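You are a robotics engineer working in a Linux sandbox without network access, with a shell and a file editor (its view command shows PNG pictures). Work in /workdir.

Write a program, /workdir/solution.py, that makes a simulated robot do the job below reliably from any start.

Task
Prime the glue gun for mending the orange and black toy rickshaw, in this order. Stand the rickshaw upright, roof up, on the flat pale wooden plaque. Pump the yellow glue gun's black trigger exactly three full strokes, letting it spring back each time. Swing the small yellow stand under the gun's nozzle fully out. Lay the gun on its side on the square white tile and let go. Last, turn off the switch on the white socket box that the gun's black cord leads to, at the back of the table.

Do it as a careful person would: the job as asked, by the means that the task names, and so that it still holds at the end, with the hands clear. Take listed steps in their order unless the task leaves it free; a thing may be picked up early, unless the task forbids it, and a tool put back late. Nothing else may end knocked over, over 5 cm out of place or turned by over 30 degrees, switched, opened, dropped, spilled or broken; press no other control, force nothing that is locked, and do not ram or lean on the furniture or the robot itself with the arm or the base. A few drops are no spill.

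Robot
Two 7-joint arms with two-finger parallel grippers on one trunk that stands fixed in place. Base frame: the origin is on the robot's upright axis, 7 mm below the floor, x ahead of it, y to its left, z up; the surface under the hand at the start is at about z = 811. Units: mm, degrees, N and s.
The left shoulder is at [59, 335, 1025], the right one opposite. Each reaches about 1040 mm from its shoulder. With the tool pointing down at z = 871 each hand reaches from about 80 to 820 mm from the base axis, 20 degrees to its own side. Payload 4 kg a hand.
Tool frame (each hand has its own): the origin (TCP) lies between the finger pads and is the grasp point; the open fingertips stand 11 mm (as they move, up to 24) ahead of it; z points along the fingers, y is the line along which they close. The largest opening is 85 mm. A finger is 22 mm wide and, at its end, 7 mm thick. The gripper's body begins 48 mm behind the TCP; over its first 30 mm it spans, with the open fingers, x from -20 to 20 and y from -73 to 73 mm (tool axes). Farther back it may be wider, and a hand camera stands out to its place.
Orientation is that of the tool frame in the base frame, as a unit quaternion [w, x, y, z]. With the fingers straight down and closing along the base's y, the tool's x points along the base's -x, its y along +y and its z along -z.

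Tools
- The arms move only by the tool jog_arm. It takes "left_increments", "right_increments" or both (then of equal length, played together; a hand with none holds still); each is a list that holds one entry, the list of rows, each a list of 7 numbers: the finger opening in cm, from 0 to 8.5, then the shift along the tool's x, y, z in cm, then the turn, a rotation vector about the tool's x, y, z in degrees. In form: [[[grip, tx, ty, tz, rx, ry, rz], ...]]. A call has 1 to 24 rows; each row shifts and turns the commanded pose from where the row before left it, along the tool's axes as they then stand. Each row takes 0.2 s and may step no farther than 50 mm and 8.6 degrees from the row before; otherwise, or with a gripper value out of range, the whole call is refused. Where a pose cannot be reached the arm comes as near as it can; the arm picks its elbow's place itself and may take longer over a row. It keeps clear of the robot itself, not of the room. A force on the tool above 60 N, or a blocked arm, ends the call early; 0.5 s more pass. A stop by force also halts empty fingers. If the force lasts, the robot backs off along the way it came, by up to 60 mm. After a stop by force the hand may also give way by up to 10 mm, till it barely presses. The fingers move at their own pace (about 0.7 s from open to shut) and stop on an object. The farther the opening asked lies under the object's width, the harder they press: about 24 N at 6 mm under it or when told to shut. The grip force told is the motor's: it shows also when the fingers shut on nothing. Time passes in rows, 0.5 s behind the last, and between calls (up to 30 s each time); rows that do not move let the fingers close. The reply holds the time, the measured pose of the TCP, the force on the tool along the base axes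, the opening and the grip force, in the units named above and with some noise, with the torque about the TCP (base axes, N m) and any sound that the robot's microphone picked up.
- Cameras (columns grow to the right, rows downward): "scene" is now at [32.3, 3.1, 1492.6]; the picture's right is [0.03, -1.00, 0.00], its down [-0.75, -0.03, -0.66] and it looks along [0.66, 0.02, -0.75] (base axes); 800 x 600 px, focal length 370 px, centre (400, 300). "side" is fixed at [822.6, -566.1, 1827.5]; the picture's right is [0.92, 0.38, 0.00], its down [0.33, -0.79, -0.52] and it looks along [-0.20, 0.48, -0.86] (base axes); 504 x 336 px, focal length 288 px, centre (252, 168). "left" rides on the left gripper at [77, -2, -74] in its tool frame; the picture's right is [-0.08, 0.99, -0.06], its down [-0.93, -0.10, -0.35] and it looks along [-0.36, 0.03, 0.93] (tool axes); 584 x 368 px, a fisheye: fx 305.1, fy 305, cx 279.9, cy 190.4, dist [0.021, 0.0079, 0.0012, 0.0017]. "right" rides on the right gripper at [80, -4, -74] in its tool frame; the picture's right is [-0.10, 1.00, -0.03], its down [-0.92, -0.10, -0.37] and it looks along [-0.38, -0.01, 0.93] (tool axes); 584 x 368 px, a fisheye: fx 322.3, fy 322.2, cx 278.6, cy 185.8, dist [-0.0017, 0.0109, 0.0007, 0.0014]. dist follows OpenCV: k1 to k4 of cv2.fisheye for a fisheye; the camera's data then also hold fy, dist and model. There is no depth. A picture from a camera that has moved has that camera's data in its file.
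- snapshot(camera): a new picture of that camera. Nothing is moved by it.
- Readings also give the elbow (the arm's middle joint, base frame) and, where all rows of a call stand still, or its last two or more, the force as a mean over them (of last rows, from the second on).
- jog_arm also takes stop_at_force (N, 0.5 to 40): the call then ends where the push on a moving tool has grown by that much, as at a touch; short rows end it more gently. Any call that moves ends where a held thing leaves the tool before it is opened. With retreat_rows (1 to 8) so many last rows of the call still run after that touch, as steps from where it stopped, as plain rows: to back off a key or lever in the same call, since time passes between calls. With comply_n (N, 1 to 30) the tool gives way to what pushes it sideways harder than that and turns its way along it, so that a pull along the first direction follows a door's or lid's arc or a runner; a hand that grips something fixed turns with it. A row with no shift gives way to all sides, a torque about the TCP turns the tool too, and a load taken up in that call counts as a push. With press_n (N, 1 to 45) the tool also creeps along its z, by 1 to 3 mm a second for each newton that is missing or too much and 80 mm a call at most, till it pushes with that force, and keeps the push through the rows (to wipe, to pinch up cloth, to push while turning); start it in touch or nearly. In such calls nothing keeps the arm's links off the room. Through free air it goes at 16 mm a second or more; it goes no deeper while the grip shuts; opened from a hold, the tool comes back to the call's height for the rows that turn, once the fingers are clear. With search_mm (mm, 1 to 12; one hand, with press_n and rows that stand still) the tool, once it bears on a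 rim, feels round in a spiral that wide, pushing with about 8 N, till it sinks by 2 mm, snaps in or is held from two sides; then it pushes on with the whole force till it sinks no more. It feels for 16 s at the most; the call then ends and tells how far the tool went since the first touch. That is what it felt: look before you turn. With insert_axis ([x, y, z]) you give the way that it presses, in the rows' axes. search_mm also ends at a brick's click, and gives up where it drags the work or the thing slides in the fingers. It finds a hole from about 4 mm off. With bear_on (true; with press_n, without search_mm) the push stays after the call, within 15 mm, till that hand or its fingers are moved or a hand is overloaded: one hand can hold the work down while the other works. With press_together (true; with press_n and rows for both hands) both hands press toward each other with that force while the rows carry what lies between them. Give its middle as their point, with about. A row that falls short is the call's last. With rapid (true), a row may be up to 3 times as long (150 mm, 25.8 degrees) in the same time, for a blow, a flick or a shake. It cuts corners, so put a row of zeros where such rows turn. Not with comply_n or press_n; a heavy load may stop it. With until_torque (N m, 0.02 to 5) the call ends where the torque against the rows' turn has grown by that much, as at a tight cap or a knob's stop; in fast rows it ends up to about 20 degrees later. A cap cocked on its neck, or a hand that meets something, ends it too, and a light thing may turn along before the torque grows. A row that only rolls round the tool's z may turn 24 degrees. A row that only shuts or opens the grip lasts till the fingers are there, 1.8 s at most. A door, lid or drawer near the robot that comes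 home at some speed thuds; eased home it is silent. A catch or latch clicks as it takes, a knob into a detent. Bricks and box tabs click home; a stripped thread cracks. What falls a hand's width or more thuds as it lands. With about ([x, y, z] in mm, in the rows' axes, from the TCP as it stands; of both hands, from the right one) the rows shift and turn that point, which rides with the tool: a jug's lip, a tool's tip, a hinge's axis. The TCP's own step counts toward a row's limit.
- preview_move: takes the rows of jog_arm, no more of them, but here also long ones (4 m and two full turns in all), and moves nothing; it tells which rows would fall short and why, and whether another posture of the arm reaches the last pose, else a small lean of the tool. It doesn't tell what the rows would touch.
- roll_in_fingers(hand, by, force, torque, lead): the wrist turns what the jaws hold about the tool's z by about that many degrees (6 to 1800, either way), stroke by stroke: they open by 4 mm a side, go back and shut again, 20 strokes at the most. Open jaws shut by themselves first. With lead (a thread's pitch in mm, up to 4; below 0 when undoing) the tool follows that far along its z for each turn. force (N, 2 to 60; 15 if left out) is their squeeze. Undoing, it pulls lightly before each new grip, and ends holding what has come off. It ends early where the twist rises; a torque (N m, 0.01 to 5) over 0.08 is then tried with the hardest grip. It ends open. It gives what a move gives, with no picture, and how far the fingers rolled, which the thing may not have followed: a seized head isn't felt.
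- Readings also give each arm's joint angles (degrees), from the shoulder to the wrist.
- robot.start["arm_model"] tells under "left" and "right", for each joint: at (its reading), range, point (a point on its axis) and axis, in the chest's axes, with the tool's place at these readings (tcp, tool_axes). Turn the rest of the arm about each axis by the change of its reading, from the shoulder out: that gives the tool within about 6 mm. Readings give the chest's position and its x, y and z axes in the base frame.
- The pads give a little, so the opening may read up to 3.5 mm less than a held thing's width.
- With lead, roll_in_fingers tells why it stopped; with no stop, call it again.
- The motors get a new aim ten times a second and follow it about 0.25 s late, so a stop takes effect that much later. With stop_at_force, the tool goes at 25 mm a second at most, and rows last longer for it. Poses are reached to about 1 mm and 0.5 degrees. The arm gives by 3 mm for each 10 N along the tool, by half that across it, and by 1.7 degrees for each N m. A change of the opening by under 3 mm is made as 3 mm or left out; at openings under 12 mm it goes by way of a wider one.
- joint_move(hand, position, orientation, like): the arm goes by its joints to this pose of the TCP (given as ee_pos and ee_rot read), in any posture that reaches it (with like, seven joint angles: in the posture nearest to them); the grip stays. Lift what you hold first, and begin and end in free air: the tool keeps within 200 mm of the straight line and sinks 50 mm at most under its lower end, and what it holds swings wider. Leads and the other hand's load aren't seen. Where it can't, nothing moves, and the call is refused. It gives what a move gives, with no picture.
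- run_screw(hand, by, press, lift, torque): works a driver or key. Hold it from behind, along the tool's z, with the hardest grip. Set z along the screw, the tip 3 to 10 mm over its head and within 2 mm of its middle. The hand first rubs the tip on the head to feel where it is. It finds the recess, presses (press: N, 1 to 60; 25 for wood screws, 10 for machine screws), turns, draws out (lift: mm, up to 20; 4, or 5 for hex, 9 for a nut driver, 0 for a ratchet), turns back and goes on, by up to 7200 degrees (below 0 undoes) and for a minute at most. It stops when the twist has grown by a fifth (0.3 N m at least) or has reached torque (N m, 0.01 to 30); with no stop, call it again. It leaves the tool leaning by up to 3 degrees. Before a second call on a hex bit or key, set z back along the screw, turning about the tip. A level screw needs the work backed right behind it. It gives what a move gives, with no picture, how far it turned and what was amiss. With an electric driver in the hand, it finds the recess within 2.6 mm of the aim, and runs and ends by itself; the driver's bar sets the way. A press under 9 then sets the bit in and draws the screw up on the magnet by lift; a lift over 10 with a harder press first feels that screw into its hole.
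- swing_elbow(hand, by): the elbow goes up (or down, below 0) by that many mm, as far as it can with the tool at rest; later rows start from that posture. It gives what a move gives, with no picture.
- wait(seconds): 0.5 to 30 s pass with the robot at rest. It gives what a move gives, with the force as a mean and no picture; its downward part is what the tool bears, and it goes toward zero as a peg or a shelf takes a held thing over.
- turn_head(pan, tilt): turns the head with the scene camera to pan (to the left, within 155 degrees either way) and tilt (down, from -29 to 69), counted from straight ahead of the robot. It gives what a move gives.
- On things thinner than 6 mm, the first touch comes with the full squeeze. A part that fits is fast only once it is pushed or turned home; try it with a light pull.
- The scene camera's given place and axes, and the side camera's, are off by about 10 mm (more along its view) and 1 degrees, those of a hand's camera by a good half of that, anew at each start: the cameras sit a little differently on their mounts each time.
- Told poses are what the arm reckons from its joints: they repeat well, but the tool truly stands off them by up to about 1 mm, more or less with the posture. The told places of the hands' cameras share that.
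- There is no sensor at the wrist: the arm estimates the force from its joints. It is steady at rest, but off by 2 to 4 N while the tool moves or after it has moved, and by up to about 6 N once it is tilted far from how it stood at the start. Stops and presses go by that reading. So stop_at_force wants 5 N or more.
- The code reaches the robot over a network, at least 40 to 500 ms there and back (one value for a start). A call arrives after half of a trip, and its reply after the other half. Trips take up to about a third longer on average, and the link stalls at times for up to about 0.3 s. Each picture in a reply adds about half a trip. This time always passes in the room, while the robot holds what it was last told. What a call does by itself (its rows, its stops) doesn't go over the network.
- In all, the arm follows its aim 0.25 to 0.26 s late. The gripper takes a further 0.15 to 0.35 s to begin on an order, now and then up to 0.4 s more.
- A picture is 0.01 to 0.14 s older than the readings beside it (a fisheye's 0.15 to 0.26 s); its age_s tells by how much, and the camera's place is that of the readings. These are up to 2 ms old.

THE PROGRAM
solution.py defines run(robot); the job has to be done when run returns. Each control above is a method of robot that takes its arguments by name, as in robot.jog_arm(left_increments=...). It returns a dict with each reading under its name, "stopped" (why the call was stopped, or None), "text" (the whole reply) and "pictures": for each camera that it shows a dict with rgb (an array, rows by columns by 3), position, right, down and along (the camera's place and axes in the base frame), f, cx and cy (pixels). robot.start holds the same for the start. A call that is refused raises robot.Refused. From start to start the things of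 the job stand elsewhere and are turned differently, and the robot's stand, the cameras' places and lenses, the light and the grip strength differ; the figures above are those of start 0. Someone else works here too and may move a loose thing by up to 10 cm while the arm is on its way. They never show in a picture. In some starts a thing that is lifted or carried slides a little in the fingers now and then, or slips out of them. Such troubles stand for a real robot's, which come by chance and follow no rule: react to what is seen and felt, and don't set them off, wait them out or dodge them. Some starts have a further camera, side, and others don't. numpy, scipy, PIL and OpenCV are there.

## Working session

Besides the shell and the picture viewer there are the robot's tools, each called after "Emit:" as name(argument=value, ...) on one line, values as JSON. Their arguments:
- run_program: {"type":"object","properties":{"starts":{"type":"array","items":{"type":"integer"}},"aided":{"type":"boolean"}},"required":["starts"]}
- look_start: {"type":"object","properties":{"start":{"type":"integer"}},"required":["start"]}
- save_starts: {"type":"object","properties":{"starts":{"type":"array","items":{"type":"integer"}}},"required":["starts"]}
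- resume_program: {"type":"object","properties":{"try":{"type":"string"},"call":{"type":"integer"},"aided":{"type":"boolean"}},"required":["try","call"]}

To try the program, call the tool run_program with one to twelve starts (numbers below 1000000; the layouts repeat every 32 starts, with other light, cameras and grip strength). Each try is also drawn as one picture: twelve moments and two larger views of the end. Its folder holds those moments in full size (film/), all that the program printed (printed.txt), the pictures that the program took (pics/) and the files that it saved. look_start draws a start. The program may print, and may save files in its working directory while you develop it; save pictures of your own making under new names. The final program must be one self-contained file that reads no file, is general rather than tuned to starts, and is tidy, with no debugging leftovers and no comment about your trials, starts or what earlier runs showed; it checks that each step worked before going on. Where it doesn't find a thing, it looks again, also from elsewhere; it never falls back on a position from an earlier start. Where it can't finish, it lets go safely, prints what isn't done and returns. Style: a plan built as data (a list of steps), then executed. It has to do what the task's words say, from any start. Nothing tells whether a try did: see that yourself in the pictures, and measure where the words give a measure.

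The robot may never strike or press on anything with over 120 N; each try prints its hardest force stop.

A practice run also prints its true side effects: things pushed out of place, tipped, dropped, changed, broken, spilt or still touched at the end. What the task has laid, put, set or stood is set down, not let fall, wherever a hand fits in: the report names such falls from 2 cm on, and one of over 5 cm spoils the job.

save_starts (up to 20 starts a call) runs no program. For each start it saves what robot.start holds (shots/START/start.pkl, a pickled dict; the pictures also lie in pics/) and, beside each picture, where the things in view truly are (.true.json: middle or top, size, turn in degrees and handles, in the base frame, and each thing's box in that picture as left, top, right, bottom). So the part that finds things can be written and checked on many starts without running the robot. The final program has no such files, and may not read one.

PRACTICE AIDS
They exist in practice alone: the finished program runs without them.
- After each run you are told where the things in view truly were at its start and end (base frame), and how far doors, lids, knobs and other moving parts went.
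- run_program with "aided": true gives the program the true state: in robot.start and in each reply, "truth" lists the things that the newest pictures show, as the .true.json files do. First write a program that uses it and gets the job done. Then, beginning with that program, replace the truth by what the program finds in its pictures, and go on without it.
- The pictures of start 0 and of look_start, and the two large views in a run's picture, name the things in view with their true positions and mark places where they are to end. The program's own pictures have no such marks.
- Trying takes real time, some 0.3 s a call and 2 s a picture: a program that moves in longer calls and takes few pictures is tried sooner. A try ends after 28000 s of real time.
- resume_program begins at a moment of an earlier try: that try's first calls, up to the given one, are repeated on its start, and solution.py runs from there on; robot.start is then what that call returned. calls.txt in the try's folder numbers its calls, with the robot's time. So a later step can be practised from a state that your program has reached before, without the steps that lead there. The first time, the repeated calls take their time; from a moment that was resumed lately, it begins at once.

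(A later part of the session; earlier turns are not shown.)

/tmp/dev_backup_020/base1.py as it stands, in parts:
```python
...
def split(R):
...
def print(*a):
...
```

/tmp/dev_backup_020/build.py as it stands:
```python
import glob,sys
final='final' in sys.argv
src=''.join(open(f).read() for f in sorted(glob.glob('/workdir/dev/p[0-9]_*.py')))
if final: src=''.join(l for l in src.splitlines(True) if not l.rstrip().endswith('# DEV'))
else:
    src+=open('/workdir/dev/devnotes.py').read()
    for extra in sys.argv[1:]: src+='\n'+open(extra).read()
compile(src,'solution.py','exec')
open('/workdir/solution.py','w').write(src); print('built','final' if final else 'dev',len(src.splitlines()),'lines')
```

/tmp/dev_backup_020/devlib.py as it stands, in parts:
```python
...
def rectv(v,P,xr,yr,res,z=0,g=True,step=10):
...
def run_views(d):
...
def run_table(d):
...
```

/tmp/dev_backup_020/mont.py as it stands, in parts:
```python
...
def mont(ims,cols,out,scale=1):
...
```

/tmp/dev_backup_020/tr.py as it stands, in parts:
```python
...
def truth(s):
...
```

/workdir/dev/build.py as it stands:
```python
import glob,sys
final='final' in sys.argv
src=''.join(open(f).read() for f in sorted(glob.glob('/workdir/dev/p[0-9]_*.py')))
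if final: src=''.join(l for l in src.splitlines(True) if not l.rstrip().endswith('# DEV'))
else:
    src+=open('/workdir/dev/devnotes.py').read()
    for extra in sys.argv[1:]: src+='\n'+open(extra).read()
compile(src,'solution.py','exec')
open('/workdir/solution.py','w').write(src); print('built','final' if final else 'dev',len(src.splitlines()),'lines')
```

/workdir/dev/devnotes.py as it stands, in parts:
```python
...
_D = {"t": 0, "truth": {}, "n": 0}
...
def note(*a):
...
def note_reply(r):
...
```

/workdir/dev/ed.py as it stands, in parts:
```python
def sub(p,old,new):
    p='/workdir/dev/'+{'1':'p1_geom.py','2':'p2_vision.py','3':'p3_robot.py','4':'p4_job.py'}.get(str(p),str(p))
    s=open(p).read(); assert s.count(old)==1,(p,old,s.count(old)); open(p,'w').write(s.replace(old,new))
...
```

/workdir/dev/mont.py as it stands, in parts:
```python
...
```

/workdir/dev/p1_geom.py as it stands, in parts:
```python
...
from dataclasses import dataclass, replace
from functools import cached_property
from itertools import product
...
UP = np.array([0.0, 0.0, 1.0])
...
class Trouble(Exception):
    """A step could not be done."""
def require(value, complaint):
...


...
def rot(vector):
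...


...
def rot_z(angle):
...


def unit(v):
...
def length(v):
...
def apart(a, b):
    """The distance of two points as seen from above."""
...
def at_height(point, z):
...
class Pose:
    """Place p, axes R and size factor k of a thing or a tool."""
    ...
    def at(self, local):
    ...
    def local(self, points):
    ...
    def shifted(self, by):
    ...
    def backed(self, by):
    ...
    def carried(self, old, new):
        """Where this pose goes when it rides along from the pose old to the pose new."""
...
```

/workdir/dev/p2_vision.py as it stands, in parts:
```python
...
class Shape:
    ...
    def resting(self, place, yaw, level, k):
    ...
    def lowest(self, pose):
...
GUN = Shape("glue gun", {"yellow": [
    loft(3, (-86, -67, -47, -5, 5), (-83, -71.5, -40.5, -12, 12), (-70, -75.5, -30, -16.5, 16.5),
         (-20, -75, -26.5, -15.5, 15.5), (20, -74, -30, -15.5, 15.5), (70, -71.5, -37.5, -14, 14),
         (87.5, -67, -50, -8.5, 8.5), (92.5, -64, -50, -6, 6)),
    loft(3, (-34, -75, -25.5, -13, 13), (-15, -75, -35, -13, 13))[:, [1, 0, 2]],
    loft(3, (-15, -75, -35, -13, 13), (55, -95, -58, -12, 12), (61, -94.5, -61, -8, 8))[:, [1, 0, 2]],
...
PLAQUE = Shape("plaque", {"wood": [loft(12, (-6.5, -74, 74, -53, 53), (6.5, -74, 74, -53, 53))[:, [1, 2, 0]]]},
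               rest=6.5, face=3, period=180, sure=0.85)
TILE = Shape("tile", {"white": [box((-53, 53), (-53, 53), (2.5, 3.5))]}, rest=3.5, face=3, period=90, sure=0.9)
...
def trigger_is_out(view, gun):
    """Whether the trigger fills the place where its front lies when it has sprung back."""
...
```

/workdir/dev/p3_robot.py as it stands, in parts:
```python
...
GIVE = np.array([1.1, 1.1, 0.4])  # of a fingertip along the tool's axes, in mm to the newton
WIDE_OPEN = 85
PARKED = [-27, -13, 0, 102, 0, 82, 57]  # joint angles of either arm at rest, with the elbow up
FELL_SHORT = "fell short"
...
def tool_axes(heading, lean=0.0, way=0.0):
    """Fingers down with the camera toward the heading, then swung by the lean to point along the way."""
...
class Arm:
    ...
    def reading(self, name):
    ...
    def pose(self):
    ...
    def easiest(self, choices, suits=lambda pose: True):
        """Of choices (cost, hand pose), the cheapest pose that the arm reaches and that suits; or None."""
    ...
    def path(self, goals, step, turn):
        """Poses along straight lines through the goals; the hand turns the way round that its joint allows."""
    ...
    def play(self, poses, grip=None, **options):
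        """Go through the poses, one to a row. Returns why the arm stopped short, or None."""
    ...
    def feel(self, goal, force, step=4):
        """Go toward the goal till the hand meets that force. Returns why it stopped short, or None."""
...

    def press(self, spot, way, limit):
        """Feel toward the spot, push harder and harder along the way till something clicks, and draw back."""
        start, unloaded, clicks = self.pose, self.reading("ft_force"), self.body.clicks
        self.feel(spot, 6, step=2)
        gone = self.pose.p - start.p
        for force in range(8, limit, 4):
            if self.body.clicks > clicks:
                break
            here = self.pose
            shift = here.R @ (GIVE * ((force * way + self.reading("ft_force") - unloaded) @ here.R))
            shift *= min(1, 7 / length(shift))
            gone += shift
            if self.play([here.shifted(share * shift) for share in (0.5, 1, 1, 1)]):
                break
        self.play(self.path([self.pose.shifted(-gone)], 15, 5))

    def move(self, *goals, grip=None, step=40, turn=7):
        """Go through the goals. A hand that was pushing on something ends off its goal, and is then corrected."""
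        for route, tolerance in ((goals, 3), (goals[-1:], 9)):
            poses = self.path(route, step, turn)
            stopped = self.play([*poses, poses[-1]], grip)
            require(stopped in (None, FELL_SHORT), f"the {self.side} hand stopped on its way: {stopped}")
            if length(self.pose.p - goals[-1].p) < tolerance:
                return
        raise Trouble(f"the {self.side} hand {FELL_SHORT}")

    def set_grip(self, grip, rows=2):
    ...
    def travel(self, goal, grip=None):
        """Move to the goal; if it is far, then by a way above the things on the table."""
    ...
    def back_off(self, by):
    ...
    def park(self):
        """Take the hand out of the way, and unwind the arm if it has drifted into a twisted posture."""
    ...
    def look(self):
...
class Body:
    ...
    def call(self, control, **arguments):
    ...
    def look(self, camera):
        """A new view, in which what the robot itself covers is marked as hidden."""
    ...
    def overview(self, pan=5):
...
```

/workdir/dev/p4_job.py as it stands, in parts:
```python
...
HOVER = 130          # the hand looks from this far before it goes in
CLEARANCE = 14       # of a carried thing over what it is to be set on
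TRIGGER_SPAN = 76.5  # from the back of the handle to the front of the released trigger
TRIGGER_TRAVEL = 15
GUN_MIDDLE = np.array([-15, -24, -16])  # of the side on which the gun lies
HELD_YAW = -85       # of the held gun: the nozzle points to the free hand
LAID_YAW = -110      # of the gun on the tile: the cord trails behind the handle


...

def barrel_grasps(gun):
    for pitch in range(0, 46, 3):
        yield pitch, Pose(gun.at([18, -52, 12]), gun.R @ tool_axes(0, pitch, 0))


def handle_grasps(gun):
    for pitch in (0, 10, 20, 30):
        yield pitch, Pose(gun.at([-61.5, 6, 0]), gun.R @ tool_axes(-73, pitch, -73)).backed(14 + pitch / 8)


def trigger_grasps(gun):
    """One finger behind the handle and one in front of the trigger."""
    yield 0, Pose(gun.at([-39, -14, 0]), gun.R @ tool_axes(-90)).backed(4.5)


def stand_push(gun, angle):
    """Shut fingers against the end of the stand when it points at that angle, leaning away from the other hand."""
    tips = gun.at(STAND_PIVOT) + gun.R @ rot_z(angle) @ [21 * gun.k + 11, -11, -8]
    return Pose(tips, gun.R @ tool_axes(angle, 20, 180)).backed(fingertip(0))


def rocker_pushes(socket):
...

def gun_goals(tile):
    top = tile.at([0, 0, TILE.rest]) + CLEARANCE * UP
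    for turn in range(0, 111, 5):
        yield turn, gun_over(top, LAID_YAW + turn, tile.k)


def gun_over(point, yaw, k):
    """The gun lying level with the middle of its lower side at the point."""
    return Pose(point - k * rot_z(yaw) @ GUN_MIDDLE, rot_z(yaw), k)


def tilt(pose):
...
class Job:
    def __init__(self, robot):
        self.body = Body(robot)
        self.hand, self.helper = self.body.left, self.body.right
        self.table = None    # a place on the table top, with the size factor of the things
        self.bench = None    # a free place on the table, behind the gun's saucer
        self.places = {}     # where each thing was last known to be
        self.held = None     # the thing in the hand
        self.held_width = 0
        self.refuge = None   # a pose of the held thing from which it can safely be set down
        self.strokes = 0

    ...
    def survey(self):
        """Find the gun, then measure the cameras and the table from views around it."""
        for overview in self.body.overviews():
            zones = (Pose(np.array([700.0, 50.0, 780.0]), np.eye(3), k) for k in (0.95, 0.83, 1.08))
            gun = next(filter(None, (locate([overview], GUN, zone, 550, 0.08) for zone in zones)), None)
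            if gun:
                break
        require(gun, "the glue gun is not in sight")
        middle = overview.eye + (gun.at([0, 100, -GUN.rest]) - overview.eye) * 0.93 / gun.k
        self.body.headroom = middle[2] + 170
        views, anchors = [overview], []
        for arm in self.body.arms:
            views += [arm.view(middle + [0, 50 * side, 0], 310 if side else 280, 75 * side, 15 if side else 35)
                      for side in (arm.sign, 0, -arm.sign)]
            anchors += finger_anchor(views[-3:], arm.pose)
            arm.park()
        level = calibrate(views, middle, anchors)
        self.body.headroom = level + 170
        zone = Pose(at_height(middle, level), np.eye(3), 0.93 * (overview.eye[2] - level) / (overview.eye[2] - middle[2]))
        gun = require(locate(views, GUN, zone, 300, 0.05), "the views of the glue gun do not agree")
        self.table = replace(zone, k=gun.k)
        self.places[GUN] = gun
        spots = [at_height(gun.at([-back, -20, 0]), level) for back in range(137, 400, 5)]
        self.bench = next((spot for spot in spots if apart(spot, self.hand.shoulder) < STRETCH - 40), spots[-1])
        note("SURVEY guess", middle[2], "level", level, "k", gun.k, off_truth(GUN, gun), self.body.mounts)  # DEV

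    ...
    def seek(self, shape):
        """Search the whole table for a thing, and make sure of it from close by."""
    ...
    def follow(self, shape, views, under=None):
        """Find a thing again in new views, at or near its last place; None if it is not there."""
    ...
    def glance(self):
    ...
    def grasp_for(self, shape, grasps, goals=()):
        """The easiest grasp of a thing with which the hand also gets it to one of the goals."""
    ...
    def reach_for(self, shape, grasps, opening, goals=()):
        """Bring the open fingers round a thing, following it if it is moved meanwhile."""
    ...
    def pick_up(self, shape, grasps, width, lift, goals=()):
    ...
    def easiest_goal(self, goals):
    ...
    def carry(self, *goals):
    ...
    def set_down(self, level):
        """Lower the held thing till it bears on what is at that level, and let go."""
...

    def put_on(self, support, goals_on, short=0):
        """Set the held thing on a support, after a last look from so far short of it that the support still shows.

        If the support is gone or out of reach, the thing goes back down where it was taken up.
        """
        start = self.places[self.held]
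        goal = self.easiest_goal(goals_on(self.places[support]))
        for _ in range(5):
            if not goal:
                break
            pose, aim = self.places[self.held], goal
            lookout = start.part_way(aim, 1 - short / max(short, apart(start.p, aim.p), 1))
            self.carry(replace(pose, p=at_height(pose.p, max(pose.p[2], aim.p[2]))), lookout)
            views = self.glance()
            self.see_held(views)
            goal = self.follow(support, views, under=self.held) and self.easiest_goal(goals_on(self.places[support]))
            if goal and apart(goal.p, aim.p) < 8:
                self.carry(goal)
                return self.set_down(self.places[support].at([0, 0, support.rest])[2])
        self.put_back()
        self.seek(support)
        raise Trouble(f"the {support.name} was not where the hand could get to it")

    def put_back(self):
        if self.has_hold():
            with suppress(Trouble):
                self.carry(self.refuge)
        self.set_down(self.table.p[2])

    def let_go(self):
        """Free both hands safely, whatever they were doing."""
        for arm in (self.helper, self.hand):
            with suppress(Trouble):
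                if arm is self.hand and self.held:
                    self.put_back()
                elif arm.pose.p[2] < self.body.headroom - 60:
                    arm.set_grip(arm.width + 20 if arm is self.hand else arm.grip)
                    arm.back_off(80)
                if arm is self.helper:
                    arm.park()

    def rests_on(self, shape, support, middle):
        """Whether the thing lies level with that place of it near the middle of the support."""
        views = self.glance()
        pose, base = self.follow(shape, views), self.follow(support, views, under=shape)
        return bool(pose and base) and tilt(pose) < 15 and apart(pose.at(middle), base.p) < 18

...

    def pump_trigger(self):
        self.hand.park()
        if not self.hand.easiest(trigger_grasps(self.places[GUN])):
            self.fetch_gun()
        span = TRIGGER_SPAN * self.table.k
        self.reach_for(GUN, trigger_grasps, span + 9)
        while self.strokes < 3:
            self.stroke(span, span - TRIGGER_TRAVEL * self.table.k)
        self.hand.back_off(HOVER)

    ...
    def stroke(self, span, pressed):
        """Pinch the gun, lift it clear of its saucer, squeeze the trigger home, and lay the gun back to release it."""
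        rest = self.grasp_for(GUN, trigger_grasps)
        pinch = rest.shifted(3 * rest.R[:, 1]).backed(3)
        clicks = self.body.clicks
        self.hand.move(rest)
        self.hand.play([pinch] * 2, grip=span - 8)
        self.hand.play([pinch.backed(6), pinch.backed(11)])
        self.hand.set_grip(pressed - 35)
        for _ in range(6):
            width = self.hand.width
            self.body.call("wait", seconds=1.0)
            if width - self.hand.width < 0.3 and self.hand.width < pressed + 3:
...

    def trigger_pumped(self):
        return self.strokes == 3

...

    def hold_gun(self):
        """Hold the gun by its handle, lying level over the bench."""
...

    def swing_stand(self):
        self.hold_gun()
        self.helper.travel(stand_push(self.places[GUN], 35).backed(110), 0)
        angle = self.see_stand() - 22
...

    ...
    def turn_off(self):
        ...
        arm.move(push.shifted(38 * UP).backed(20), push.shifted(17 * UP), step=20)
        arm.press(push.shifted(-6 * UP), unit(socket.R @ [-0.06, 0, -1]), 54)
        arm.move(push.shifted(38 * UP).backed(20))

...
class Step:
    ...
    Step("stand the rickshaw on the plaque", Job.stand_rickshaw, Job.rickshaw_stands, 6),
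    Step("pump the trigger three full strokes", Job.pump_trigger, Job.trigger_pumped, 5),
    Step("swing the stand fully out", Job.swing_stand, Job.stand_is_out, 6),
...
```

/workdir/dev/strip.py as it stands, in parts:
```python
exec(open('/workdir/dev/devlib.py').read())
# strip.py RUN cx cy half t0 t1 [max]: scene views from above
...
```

```bash
cd /workdir && cat > dev/x_cord.py <<'E'
def true_gun():
    T=_D['truth']; g=T['glue gun']; ex=unit(-np.array(T['glue gun trigger']['axis'])); ez=np.array(T['glue gun stand']['axis']); ez=unit(ez-ex*(ex@ez))
    return Pose(np.array(g['centre']),np.c_[ex,np.cross(ez,ex),ez],g['size'][0]/223)
def run(robot):
    job=Job(robot); body=job.body; note_reply(robot.start); hand=job.hand
    body.overview(); t0=np.array(_D['truth']['ceramic tile']['centre']); top=t0+3*UP
    body.headroom=top[2]+170
    body.right.travel(Pose(top+[110,-230,50.],tool_axes(100,50,100))); body.right.look(); hand.look()
    job.places[GUN]=g0=true_gun(); k=g0.k; job.held=GUN; job.held_width=38*k; hand.grip=38*k-16
    def G(yaw,p,roll,pitch):
        R=rot_z(yaw)@rot([roll,pitch,0]); g=Pose(p-k*R@GUN_MIDDLE,R,k); return g.shifted((p[2]-GUN.lowest(g))*UP)
    here=g0.at(GUN_MIDDLE)
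    for f,yaw,h,roll,pitch in STEPS:
        job.carry(G(yaw,at_height(here+f*(top-here),top[2]+h),roll,pitch)); body.right.look()
        note('RES',f,yaw,h,roll,np.array(_D['truth']['ceramic tile']['centre'])-t0,_D['truth']['glue gun']['foot_top_z'],_D['truth']['glue gun']['tilt'])
    job.set_down(top[2]); body.right.look(); body.overview()
    note('RES end',np.array(_D['truth']['ceramic tile']['centre'])-t0,true_gun().at(GUN_MIDDLE)-t0,_D['truth']['glue gun']['tilt'])
STEPS=[(0,-110,90,0,0),(1,-110,90,0,0),(1,-110,60,0,0),(1,-110,35,0,0),(1,-110,12,0,0)]
E
python3 dev/build.py dev/x_cord.py
cat > dev/pics.py <<'E'
import sys,glob,cv2,os
sys.path.insert(0,'/workdir/dev')
from mont import mont
# pics.py RUN camera first [count] [x0 y0 x1 y1]
d,cam,a=sys.argv[1],sys.argv[2],int(sys.argv[3]); n=int(sys.argv[4]) if len(sys.argv)>4 else 6
c=list(map(int,sys.argv[5:9])) or [0,0,2000,2000]
F=sorted(glob.glob(f'/workdir/runs/{d}/pics/*_{cam}.png'),key=lambda p:int(os.path.basename(p).split('_')[0]))[a:][:n]
mont([cv2.imread(f)[c[1]:c[3],c[0]:c[2]] for f in F],3,'/tmp/m.png')
E
```

```text
built dev 1414 lines
```

Emit:
resume_program(try="022_start12", call=112, aided=true)

```text
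start 12: the program ran to its end; ended at 239 s after 21 calls; force stops 0; side effects: none; picture: runs/025_start12/film.png
truly, at the start (base frame, mm): toy rickshaw middle [463.0, 517.0, 736.0], turned -99.0 degrees; wooden plaque middle [319.0, 190.0, 713.0], turned -117.0 degrees; glue gun trigger middle [570.0, 38.0, 727.0], slid to -0.0 (shut 0.0, open 13.0); glue gun stand middle [643.0, 35.0, 735.0], turned to 0.0 degrees (shut 0.0, open 80.0); glue gun middle [584.0, 53.0, 728.0], turned 7.0 degrees; ceramic tile middle [316.0, -13.0, 711.0], turned -147.0 degrees; socket switch middle [845.0, -374.0, 754.0], turned to 10.0 degrees (shut -10.0, open 10.0); toy truck middle [536.0, -173.0, 731.0], turned -78.0 degrees; rear axle middle [530.0, -141.0, 719.0], turned to 0.0 degrees (shut 0.0, open 360.0); front axle middle [543.0, -203.0, 719.0], turned to 0.0 degrees (shut 0.0, open 360.0); glue gun cord middle [526.0, -204.0, 714.0]; clay pot middle [559.0, -301.0, 740.0], turned -90.0 degrees; clay saucer middle [662.0, 16.0, 714.0], turned -90.0 degrees; toy wheel middle [647.0, 216.0, 710.0], turned -90.0 degrees; toy wheel middle [658.0, 231.0, 711.0], turned -65.0 degrees; bead bowl middle [794.0, -182.0, 727.0], turned -90.0 degrees
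truly, at the end (base frame, mm): toy rickshaw middle [320.0, 188.0, 747.0], turned -116.0 degrees; wooden plaque middle [319.0, 190.0, 713.0], turned -117.0 degrees; glue gun trigger middle [328.0, -17.0, 729.0], slid to -0.0 (shut 0.0, open 13.0); glue gun stand middle [303.0, -74.0, 727.0], turned to 80.0 degrees (shut 0.0, open 80.0); glue gun middle [338.0, -36.0, 729.0], turned -100.0 degrees; ceramic tile middle [314.0, -15.0, 711.0], turned -144.0 degrees; socket switch middle [845.0, -374.0, 754.0], turned to 10.0 degrees (shut -10.0, open 10.0); glue gun cord middle [492.0, -201.0, 717.0]; front axle middle [543.0, -203.0, 719.0], turned to 0.0 degrees (shut 0.0, open 360.0); toy truck middle [536.0, -173.0, 731.0], turned -78.0 degrees; clay pot middle [559.0, -301.0, 740.0], turned -90.0 degrees; rear axle middle [530.0, -141.0, 719.0], turned to 0.0 degrees (shut 0.0, open 360.0); yellow paint jar middle [640.0, 89.0, 725.0], turned -150.0 degrees; red paint jar middle [648.0, 118.0, 725.0], turned -118.0 degrees; blue paint jar middle [670.0, 94.0, 725.0], turned -160.0 degrees; orange paint jar middle [679.0, 122.0, 725.0], turned -125.0 degrees
truly, parts that move: glue gun trigger slides from 0 (shut) to 13 (open) mm: -0 at the start, -0 to 12.9 on the way, -0 at the end; glue gun stand turns from 0 (shut) to 80 (open) degrees: 0 at the start, 0 to 80 on the way, 80 at the end; socket switch turns from -10 (shut) to 10 (open) degrees: 10 at the start, 10 to 10 on the way, 10 at the end; rear axle turns from 0 (shut) to 360 (open) degrees: 0 at the start, 0 to 0 on the way, 0 at the end; front axle turns from 0 (shut) to 360 (open) degrees: 0 at the start, 0 to 0 on the way, 0 at the end; steel box lid turns from 0 (shut) to 105 (open) degrees: -0 at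 the start, -0 to -0 on the way, -0 at the end
```

```bash
cd /workdir && grep -E "RES|heard|left the" runs/025_start12/log.txt | cut -c1-220; python3 dev/pics.py 025_start12 right -6 6 80 0 500 300
```

```text
 223.2 RES 0 -110 90 0 [0. 0. 0.] [804.0, 834.0] 0
 226.2 RES 1 -110 90 0 [0. 0. 0.] [803.0, 833.0] 0
 227.8 RES 1 -110 60 0 [0. 0. 0.] [773.0, 802.0] 0
 229.4 RES 1 -110 35 0 [0. 0. 0.] [749.0, 779.0] 0
 230.9 RES 1 -110 12 0 [0. 0. 0.] [726.0, 755.0] 0
 238.6 RES end [-2. -2.  0.] [ 3.8 -6.2  4.4] 2
```

View /tmp/m.png

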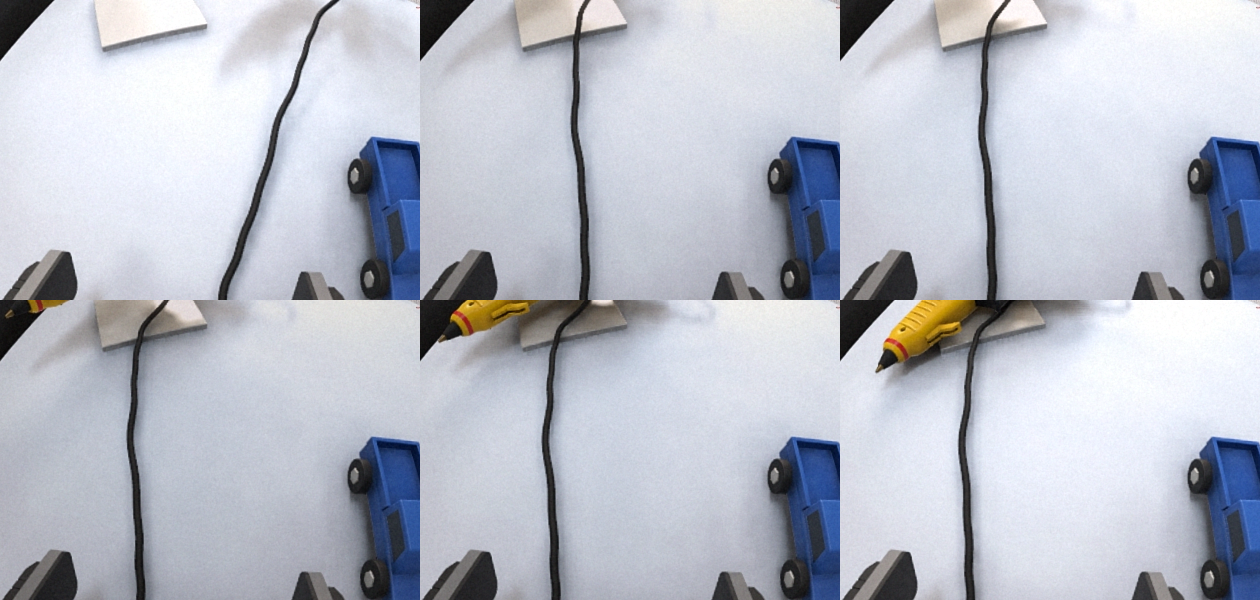

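```bash
cd /workdir && sed -i 's/^STEPS=.*/STEPS=[(0,-115,38,0,0),(0.5,-115,38,0,0),(0.75,-115,38,0,0),(1,-115,38,0,0),(1,-115,12,0,0)]/; s/top+\[110,-230,50.\],tool_axes(100,50,100)/top+[150,-190,40.],tool_axes(120,70,120)/' dev/x_cord.py && python3 dev/build.py dev/x_cord.py
```

```text
built dev 1414 lines
```

Emit:
resume_program(try="022_start12", call=112, aided=true)

```text
start 12: the program ran to its end; ended at 241 s after 22 calls; force stops 0; side effects: flower pot tipped; flower pot was pushed out of place; picture: runs/026_start12/film.png
truly, at the start (base frame, mm): toy rickshaw middle [463.0, 517.0, 736.0], turned -99.0 degrees; wooden plaque middle [319.0, 190.0, 713.0], turned -117.0 degrees; glue gun trigger middle [570.0, 38.0, 727.0], slid to -0.0 (shut 0.0, open 13.0); glue gun stand middle [643.0, 35.0, 735.0], turned to 0.0 degrees (shut 0.0, open 80.0); glue gun middle [584.0, 53.0, 728.0], turned 7.0 degrees; ceramic tile middle [316.0, -13.0, 711.0], turned -147.0 degrees; socket switch middle [845.0, -374.0, 754.0], turned to 10.0 degrees (shut -10.0, open 10.0); toy truck middle [536.0, -173.0, 731.0], turned -78.0 degrees; rear axle middle [530.0, -141.0, 719.0], turned to 0.0 degrees (shut 0.0, open 360.0); front axle middle [543.0, -203.0, 719.0], turned to 0.0 degrees (shut 0.0, open 360.0); glue gun cord middle [526.0, -204.0, 714.0]; clay pot middle [559.0, -301.0, 740.0], turned -90.0 degrees; clay saucer middle [662.0, 16.0, 714.0], turned -90.0 degrees; toy wheel middle [647.0, 216.0, 710.0], turned -90.0 degrees; toy wheel middle [658.0, 231.0, 711.0], turned -65.0 degrees; bead bowl middle [794.0, -182.0, 727.0], turned -90.0 degrees
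truly, at the end (base frame, mm): toy rickshaw middle [320.0, 188.0, 747.0], turned -116.0 degrees; wooden plaque middle [319.0, 190.0, 713.0], turned -117.0 degrees; glue gun trigger middle [327.0, -16.0, 725.0], slid to -0.0 (shut 0.0, open 13.0); glue gun stand middle [298.0, -71.0, 726.0], turned to 80.0 degrees (shut 0.0, open 80.0); glue gun middle [336.0, -35.0, 723.0], turned -104.0 degrees; ceramic tile middle [275.0, -20.0, 711.0], turned -160.0 degrees; socket switch middle [845.0, -374.0, 754.0], turned to 10.0 degrees (shut -10.0, open 10.0); glue gun cord middle [494.0, -203.0, 714.0]; toy truck middle [536.0, -173.0, 731.0], turned -78.0 degrees; front axle middle [543.0, -203.0, 719.0], turned to 0.0 degrees (shut 0.0, open 360.0); rear axle middle [530.0, -141.0, 719.0], turned to 0.0 degrees (shut 0.0, open 360.0); clay pot middle [733.0, -232.0, 737.0], turned 178.0 degrees; yellow paint jar middle [640.0, 89.0, 725.0], turned -150.0 degrees; clay saucer middle [701.0, 22.0, 714.0], turned -88.0 degrees; red paint jar middle [648.0, 118.0, 725.0], turned -118.0 degrees; bead bowl middle [804.0, -178.0, 727.0], turned -92.0 degrees
truly, parts that move: glue gun trigger slides from 0 (shut) to 13 (open) mm: -0 at the start, -0 to -0 on the way, -0 at the end; glue gun stand turns from 0 (shut) to 80 (open) degrees: 0 at the start, 0 to 80 on the way, 80 at the end; socket switch turns from -10 (shut) to 10 (open) degrees: 10 at the start, 10 to 10 on the way, 10 at the end; rear axle turns from 0 (shut) to 360 (open) degrees: 0 at the start, 0 to 0 on the way, 0 at the end; front axle turns from 0 (shut) to 360 (open) degrees: 0 at the start, 0 to 0 on the way, 0 at the end
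```

```bash
cd /workdir && grep -E "RES|heard|left the" runs/026_start12/log.txt | cut -c1-220; python3 dev/pics.py 026_start12 right -6 6 80 0 500 260
```

```text
 225.5 RES 0 -115 38 0 [0. 0. 0.] [751.0, 781.0] 0
 227.7 RES 0.5 -115 38 0 [0. 0. 0.] [752.0, 782.0] 0
 229.6 RES 0.75 -115 38 0 [-15.  -2.   0.] [752.0, 781.0] 0
 231.4 RES 1 -115 38 0 [-41.  -6.   0.] [751.0, 781.0] 0
 232.9 RES 1 -115 12 0 [-41.  -6.   0.] [726.0, 756.0] 0
 240.5 RES end [-41.  -7.   0.] [ 1.5 -3.7  0.9] 7
```

View /tmp/m.png

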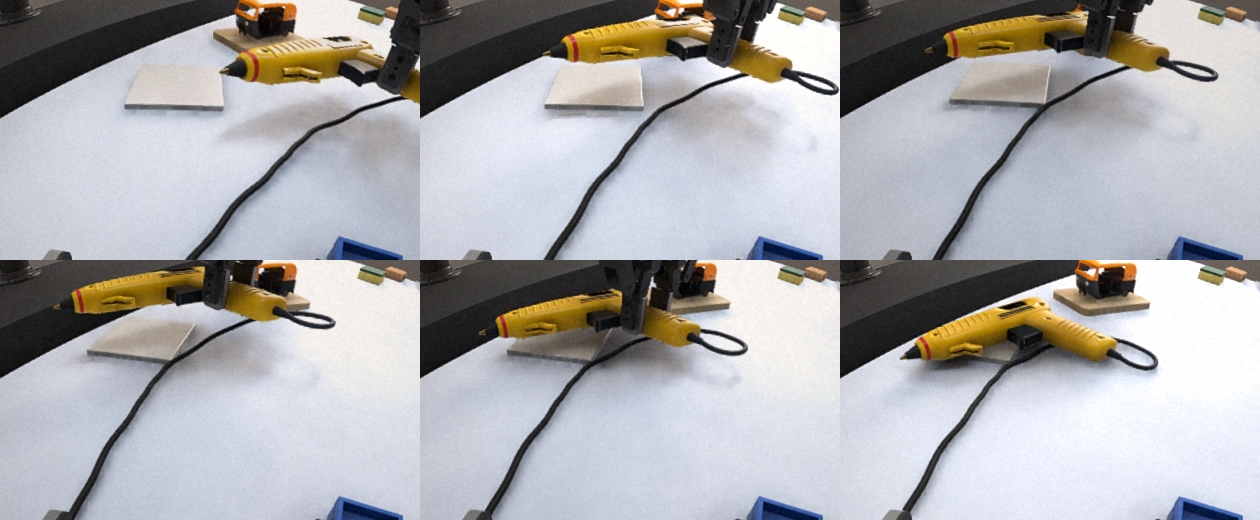

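```bash
cd /workdir && ls runs/022_start14; grep -h "trigger slides" -r runs/022_start14 --include=*.txt --include=*.json | cut -c1-300; grep -E "STROKE|heard|TRUE glue gun trigger" runs/022_start14/log.txt | cut -c1-120; for r in 021_start{1,3,5,7,9} 022_start{8,10,11,12}; do echo $r $(grep STROKE runs/$r/log.txt | awk '{print $4"/"$5}'); done; python3 - <<'E'
import sys; sys.path.insert(0,'/workdir/dev')
from tr import truth
print([(s,truth(s)['glue gun']['yaw'],[int(x) for x in truth(s)['glue gun']['centre'][:2]],[int(x) for x in truth(s)['ceramic tile']['centre'][:2]]) for s in range(22)])
E
```

```text
calls.txt
film
film.png
log.txt
pics
printed.txt
solution.py
views.pkl
 124.4       TRUE glue gun trigger 2.9
 127.5       TRUE glue gun trigger 5.5
 129.3       TRUE glue gun trigger 8.4
 129.3       heard: click
 138.4 STROKE 1 66.55 24.0 [ 0.2 -0.1 -3.3]
 140.2       TRUE glue gun trigger 2.8
 143.5       TRUE glue gun trigger -0.0
 150.0       TRUE glue gun trigger 2.9
 153.0       TRUE glue gun trigger 5.6
 154.8       TRUE glue gun trigger 8.2
 154.8       heard: click
 163.8 STROKE 2 66.55 23.7 [-1.5 -0.1 -3.2]
 166.0       TRUE glue gun trigger 2.9
 169.7       TRUE glue gun trigger -0.0
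 176.2       TRUE glue gun trigger 2.8
 178.6       TRUE glue gun trigger 4.7
 180.4       TRUE glue gun trigger 7.9
 180.4       heard: click
 182.2       TRUE glue gun trigger 8.6
 189.5 STROKE 3 66.55 22.9 [ 1.  -0.8 -3.6]
 191.2       TRUE glue gun trigger 2.9
 194.9       TRUE glue gun trigger -0.0
 232.9       heard: click
 288.4       heard: click
021_start1 61.7/74.8 61.7/75.8 61.7/75.7
021_start3 61.74/53.7 62.15/49.8 61.74/53.0
021_start5 62.72/83.7 62.72/83.1 62.39/83.2
021_start7 62.24/79.9 61.91/80.4 61.91/80.3
021_start9 63.1/75.1 62.76/75.7 62.76/74.5
022_start8 62.55/39.7 62.55/44.2 62.98/37.2
022_start10 63.3/33.6 62.59/34.9 62.59/34.7
022_start11 62.66/36.8 62.66/41.3 62.21/39.2
022_start12 61.78/49.7 62.69/50.0 62.35/49.6
[(0, 14.0, [620, 55], [315, -137]), (1, 4.0, [609, 9], [274, 74]), (2, 1.0, [664, 126], [388, 136]), (3, 3.0, [615, 16], [269, -93]), (4, 1.0, [649, 8], [326, -189]), (5, 11.0, [636, 51], [296, 118]), (6, 11.0, [620, 177], [352, 252]), (7, 3.0, [614, 10], [309, -8]), (8, -31.0, [870, 2], [527, 53]), (9, 13.0, [630, 163], [375, -81]), (10, -31.0, [882, 14], [551, 159]), (11, 12.0, [618, 109], [309, 71]), (12, 7.0, [584, 53], [316, -13]), (13, 10.0, [627, 128], [270, -111]), (14, 9.0, [631, 101], [333, 76]), (15, 9.0, [651, 58], [415, -175]), (16, 10.0, [592, 142], [339, 17]), (17, 7.0, [655, 61], [425, 148]), (18, 4.0, [682, 67], [398, 206]), (19, 5.0, [675, 177], [376, 189]), (20, 9.0, [605, 95], [331, -108]), (21, 13.0, [587, 187], [258, -48])]
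```

```bash
cd /workdir && cat > /tmp/a.py <<'E'
exec(open('/workdir/dev/devlib.py').read())
ims=[]
for d in ('022_start8','022_start14','022_start12'):
    V=run_views(d); T=run_table(d)
    S=[float(l.split()[0]) for l in open(f'/workdir/runs/{d}/log.txt') if 'STROKE' in l]
    L=[v for v in V if v.camera=='left']
    pick=[[v for v in L if v.t<S[0]][-1]]+[[v for v in L if v.t>s][0] for s in S]+[[v for v in V if v.t>S[-1]+20 and v.camera=='right'][0],[v for v in V if v.camera=='scene'][-1]]
    g=true_gun(pick[1].truth); P=Pose(at_height(g.at([105,-57,0]),T.p[2]+6),rot_z(g.yaw-90))
    for v in pick:
        v.hidden[:]=False; im=rectv(v,P,(-50,50),(-50,50),2,g=False); cv2.putText(im,f'{v.t} {v.camera}',(3,15),0,0.5,(0,0,255),1); ims.append(im)
mont(ims,6,'/tmp/m.png')
E
python3 /tmp/a.py
```

```text
(no output)
```

View /tmp/m.png

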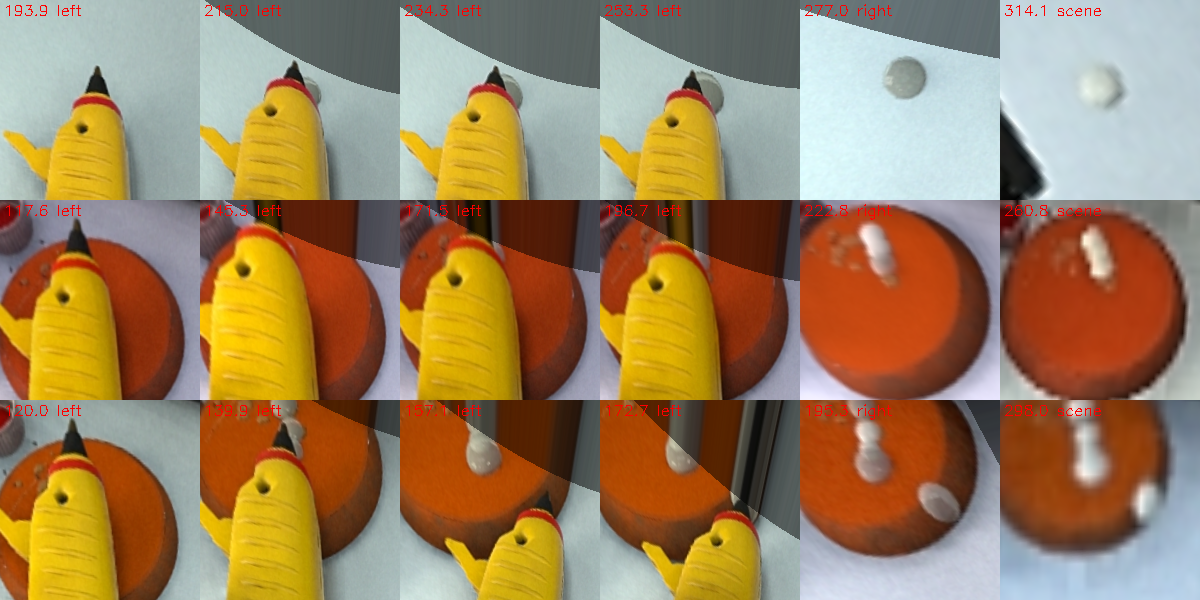

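```bash
cd /workdir && rm -rf /tmp/dev_backup_026 && cp -r dev /tmp/dev_backup_026 && cd dev && cat ed.py && python3 - <<'E'
from ed import *
import re
p='p3_robot.py'; s=open(p).read()
a=s.index('    def press(self'); b=s.index('    def move(self')
s=s[:a]+'''    def push(self, way, done):
        """Push harder and harder along the way till it is done or the force is at its limit, then ease off."""
        unloaded, gone = self.reading("ft_force") + 4 * way, np.zeros(3)
        for force in range(8, HARDEST_PUSH, 4):
            if done():
                break
            here = self.pose
            shift = here.R @ (GIVE * ((force * way + self.reading("ft_force") - unloaded) @ here.R))
            shift *= min(1, 7 / length(shift))
            gone += shift
            if self.play([here.shifted(share * shift) for share in (0.5, 1, 1, 1)]):
                break
        success = done()
        self.play(self.path([self.pose.shifted(-gone)], 15, 5))
        return success

'''+s[b:]
open('/tmp/p3_alt.py','w').write(s)
E
sed -n '/def span/,$p' ed.py
```

```text
def sub(p,old,new):
    p='/workdir/dev/'+{'1':'p1_geom.py','2':'p2_vision.py','3':'p3_robot.py','4':'p4_job.py'}.get(str(p),str(p))
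    s=open(p).read(); assert s.count(old)==1,(p,old,s.count(old)); open(p,'w').write(s.replace(old,new))
def span(p,a,b,new):
    p='/workdir/dev/'+{'1':'p1_geom.py','2':'p2_vision.py','3':'p3_robot.py','4':'p4_job.py'}.get(str(p),str(p))
    s=open(p).read(); i=s.index(a); j=s.index(b,i+1); open(p,'w').write(s[:i]+new+s[j:])
def span(p,a,b,new):
    p='/workdir/dev/'+{'1':'p1_geom.py','2':'p2_vision.py','3':'p3_robot.py','4':'p4_job.py'}.get(str(p),str(p))
    s=open(p).read(); i=s.index(a); j=s.index(b,i+1); open(p,'w').write(s[:i]+new+s[j:])
```

```bash
cd /workdir/dev && python3 - <<'E'
from ed import *
span(3,'    def press(self','    def move(self','''    def press(self, spot, way, done):
        """Feel toward the spot, push harder and harder along the way, and draw back. Returns whether it got done."""
        start, unloaded = self.pose, self.reading("ft_force")
        self.feel(spot, 6, step=2)
        gone = self.pose.p - start.p
        for force in range(8, HARDEST_PUSH, 4):
            if done():
                break
            here = self.pose
            shift = here.R @ (GIVE * ((force * way + self.reading("ft_force") - unloaded) @ here.R))
            shift *= min(1, 7 / length(shift))
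            gone += shift
            if self.play([here.shifted(share * shift) for share in (0.5, 1, 1, 1)]):
                break
        got_done = done()
        self.play(self.path([self.pose.shifted(-gone)], 15, 5))
        return got_done

''')
sub(3,'WIDE_OPEN = 85\n','HARDEST_PUSH = 54  # in newtons\nWIDE_OPEN = 85\n')
sub(4,'''        arm.press(push.shifted(-6 * UP), unit(socket.R @ [-0.06, 0, -1]), 54)
''','''        clicks = self.body.clicks
        arm.press(push.shifted(-6 * UP), unit(socket.R @ [-0.06, 0, -1]), lambda: self.body.clicks > clicks)
''')
sub(4,'''LAID_YAW = -110      # of the gun on the tile: the cord trails behind the handle
''','''BRACED_YAW = -60     # of the gun when one hand squeezes it and the other holds its barrel
LAID_TURN = -120     # of the gun from its saucer to the tile: the cord then passes under the handle, not the barrel
CORD_LIFT = 76       # so much higher, the gun takes its cord over the tile's edge instead of against it
''')
span(4,'def barrel_grasps','def stand_push','''def barrel_grasps(gun):
    for pitch in range(0, 46, 3):
        yield pitch, Pose(gun.at([18, -52, 12]), gun.R @ tool_axes(0, pitch, 0))


def barrel_brace(gun):
    """Across the barrel behind the folded stand, leaning away from the hand at the trigger."""
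    return Pose(gun.at([39, -53, 11]), gun.R @ tool_axes(0, 22, 180))


def handle_grasps(gun):
    for heading, pitch in product((-73, 107), (0, 10, 20, 30)):
        yield pitch, Pose(gun.at([-61.5, 6, 0]), gun.R @ tool_axes(heading, pitch, -73)).backed(14 + pitch / 8)


def trigger_grasps(gun):
    """One finger behind the handle and one in front of the trigger."""
    yield 0, Pose(gun.at([-39, -14, 0]), gun.R @ tool_axes(-90)).backed(8)


''')
span(4,'def gun_goals','def gun_over','''def gun_goals(tile, yaw):
    top = tile.at([0, 0, TILE.rest]) + CLEARANCE * UP
    for turn in (0, -5, 5, 10):
        yield abs(turn), gun_over(top, yaw + turn, tile.k)


''')
sub(4,'''        self.bench = None    # a free''','''        self.home = None     # the pose of the gun on its saucer
        self.bench = None    # a free''')
sub(4,'''        self.places[GUN] = gun
        spots''','''        self.places[GUN] = self.home = gun
        spots''')
sub(4,'''    def put_on(self, support, goals_on, short=0):
        """Set the held thing on a support, after a last look from so far short of it that the support still shows.

        If the support is gone or out of reach, the thing goes back down where it was taken up.
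        """''','''    def put_on(self, support, goals_on, short=0, hop=0):
        """Set the held thing on a support, after a last look from so far short of it that the support still shows.

        The last stretch is higher by the hop. If the support is gone or out of reach, the thing goes back down.
        """''')
sub(4,'''                self.carry(goal)
                return self.set_down(''','''                self.carry(self.places[self.held].shifted(hop * UP), goal.shifted(hop * UP), goal)
                return self.set_down(''')
sub(4,'''        self.set_down(self.table.p[2])

    def let_go''','''        self.set_down(self.table.p[2])
        if not self.follow(shape, self.glance()):
            self.seek(shape)

    def let_go''')
sub(4,'''    def put_back(self):
''','''    def put_back(self):
        """Set the held thing down in a safe place, and see where it is now, also if it has slipped out."""
        shape = self.held
''')
sub(4,'arm.set_grip(arm.width + 20 if arm is self.hand else arm.grip)','arm.set_grip(arm.width + 24 if arm.width > 5 else arm.grip)')
sub(4,'apart(pose.at(middle), base.p) < 18','apart(pose.at(middle), base.p) < 22')
span(4,'    def pump_trigger','    def trigger_pumped','''    def draw_back_gun(self):
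        """Lay the gun flat with just its nozzle over the saucer, or nearer still if the trigger is out of reach there."""
        self.hand.park()
        goals = []
        for back, side in product(range(45, 300, 15), range(-40, 130, 20)):
            goal = GUN.resting(self.home.at([-back, side, 0]), self.home.yaw, self.table.p[2] + CLEARANCE, self.home.k)
            rim = goal.at(np.concatenate(GUN.layers["yellow"]))
            crowding = sum(max(0, 100 - np.linalg.norm(rim - self.places[other].p, axis=1).min()) for other in (TILE, PLAQUE))
            if abs(side) <= max(0, back - 90) and self.hand.easiest(trigger_grasps(goal.shifted(25 * goal.R[:, 0]))):
                goals.append((np.hypot(back, side) + 3 * crowding, goal))
        self.pick_up(GUN, barrel_grasps, 45, 14)
        goal = require(self.easiest_goal(goals), "there is no place for the glue gun within reach")
        self.carry(goal.shifted(-self.home.local(goal.p)[1] * goal.R[:, 1]), goal)
        self.set_down(self.table.p[2])

    def trigger_in_reach(self):
        gun = self.follow(GUN, self.glance())
        return bool(gun and tilt(gun) < 12 and self.hand.easiest(trigger_grasps(gun)))

    def pump_trigger(self):
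        span, travel = TRIGGER_SPAN * self.table.k, TRIGGER_TRAVEL * self.table.k
        self.reach_for(GUN, trigger_grasps, span + 9)
        while self.strokes < 3:
            self.squeeze(span - travel)
            self.release(span + 9)
        self.hand.back_off(HOVER)

    def squeeze(self, pressed):
        """Press the trigger home. The hand gives way to the closing fingers, so that the gun stays where it lies."""
        def is_home():
            return -8 < self.hand.width - pressed < 2.4

        rest, clicks = self.grasp_for(GUN, trigger_grasps), self.body.clicks
        self.hand.move(rest)
        self.hand.set_grip(pressed - 35, 1)
        self.hand.play([rest.shifted(7 * rest.R[:, 1]).backed(4)] * 8)
        note("STROKE", self.strokes, self.hand.width / self.table.k, self.hand.reading("grip_force"), self.hand.reading("ft_force"))  # DEV
        self.strokes += max(is_home(), self.body.clicks - clicks)
        require(is_home() or self.pull_braced(is_home), "the trigger did not go all the way in")

    def pull_braced(self, is_home):
        """For a trigger too stiff for the grip: the arm pulls on it as well, while the other hand holds the barrel."""
        gun, hand = self.places[GUN], self.hand.pose
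        goals = [gun_over(self.bench + 2 * UP, yaw, gun.k) for yaw in (gun.yaw, BRACED_YAW)]
        self.hand.move(*[hand.carried(gun, goal) for goal in goals], step=18, turn=6)
        self.places[GUN] = goals[-1]
        self.helper.travel(barrel_brace(goals[-1]).backed(110), 67)
        brace = barrel_brace(require(self.follow(GUN, [self.helper.look(), self.hand.look()]), "the glue gun is gone"))
        self.helper.move(brace.backed(40))
        require(not self.helper.feel(brace, 9), "the fingers met something beside the barrel")
        self.helper.set_grip(15, 3)
        way = self.hand.pose.R[:, 1]
        home = self.hand.press(self.hand.pose.shifted(8 * way), way, is_home)
        self.helper.set_grip(67)
        self.helper.back_off(110)
        return home

    def release(self, opening):
        self.hand.move(self.grasp_for(GUN, trigger_grasps).backed(4), grip=opening)
        for _ in range(4):
            self.body.call("wait", seconds=1.0)
            view = self.hand.look()
            if trigger_is_out(view, require(self.follow(GUN, [view]), "the glue gun is gone from the fingers")):
                return
            self.hand.move(self.grasp_for(GUN, trigger_grasps).backed(4))
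        raise Trouble("the trigger did not spring back")

''')
span(4,'    def hold_gun','        self.helper.travel(stand_push','''    def hold_gun(self, goals):
        """Hold the gun by its handle, lying level over the bench, in a grasp that gets it to one of the goals."""
        if self.held and not self.easiest_goal(goals):
            self.put_back()
        if not self.held:
            self.pick_up(GUN, handle_grasps, 38, 22, goals)
            self.carry(self.over_bench(self.places[GUN].yaw), self.over_bench(HELD_YAW))
            self.refuge = self.places[GUN]

    def over_bench(self, yaw, height=24):
        return gun_over(self.bench + height * UP, yaw, self.table.k)

    def swing_stand(self):
        self.hold_gun([(0, self.over_bench(HELD_YAW))])
''')
sub(4,'''        goals = [gun_over(self.bench + 2 * UP, yaw, gun.k) for yaw''','''        goals = [self.over_bench(yaw, 2) for yaw''')
sub(4,'''        self.hold_gun()
        self.put_on(TILE, gun_goals, short=110)''','''        goals_on = partial(gun_goals, yaw=self.home.yaw + LAID_TURN)
        self.hold_gun(list(goals_on(self.places[TILE])))
        self.put_on(TILE, goals_on, short=110, hop=CORD_LIFT)''')
sub(1,'import cached_property','import cached_property, partial')
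sub(4,'''    Step("pump the''','''    Step("draw the glue gun back on its saucer", Job.draw_back_gun, Job.trigger_in_reach, 6),
    Step("pump the''')
E
cd .. && python3 dev/build.py
```

```text
built dev 1432 lines
```

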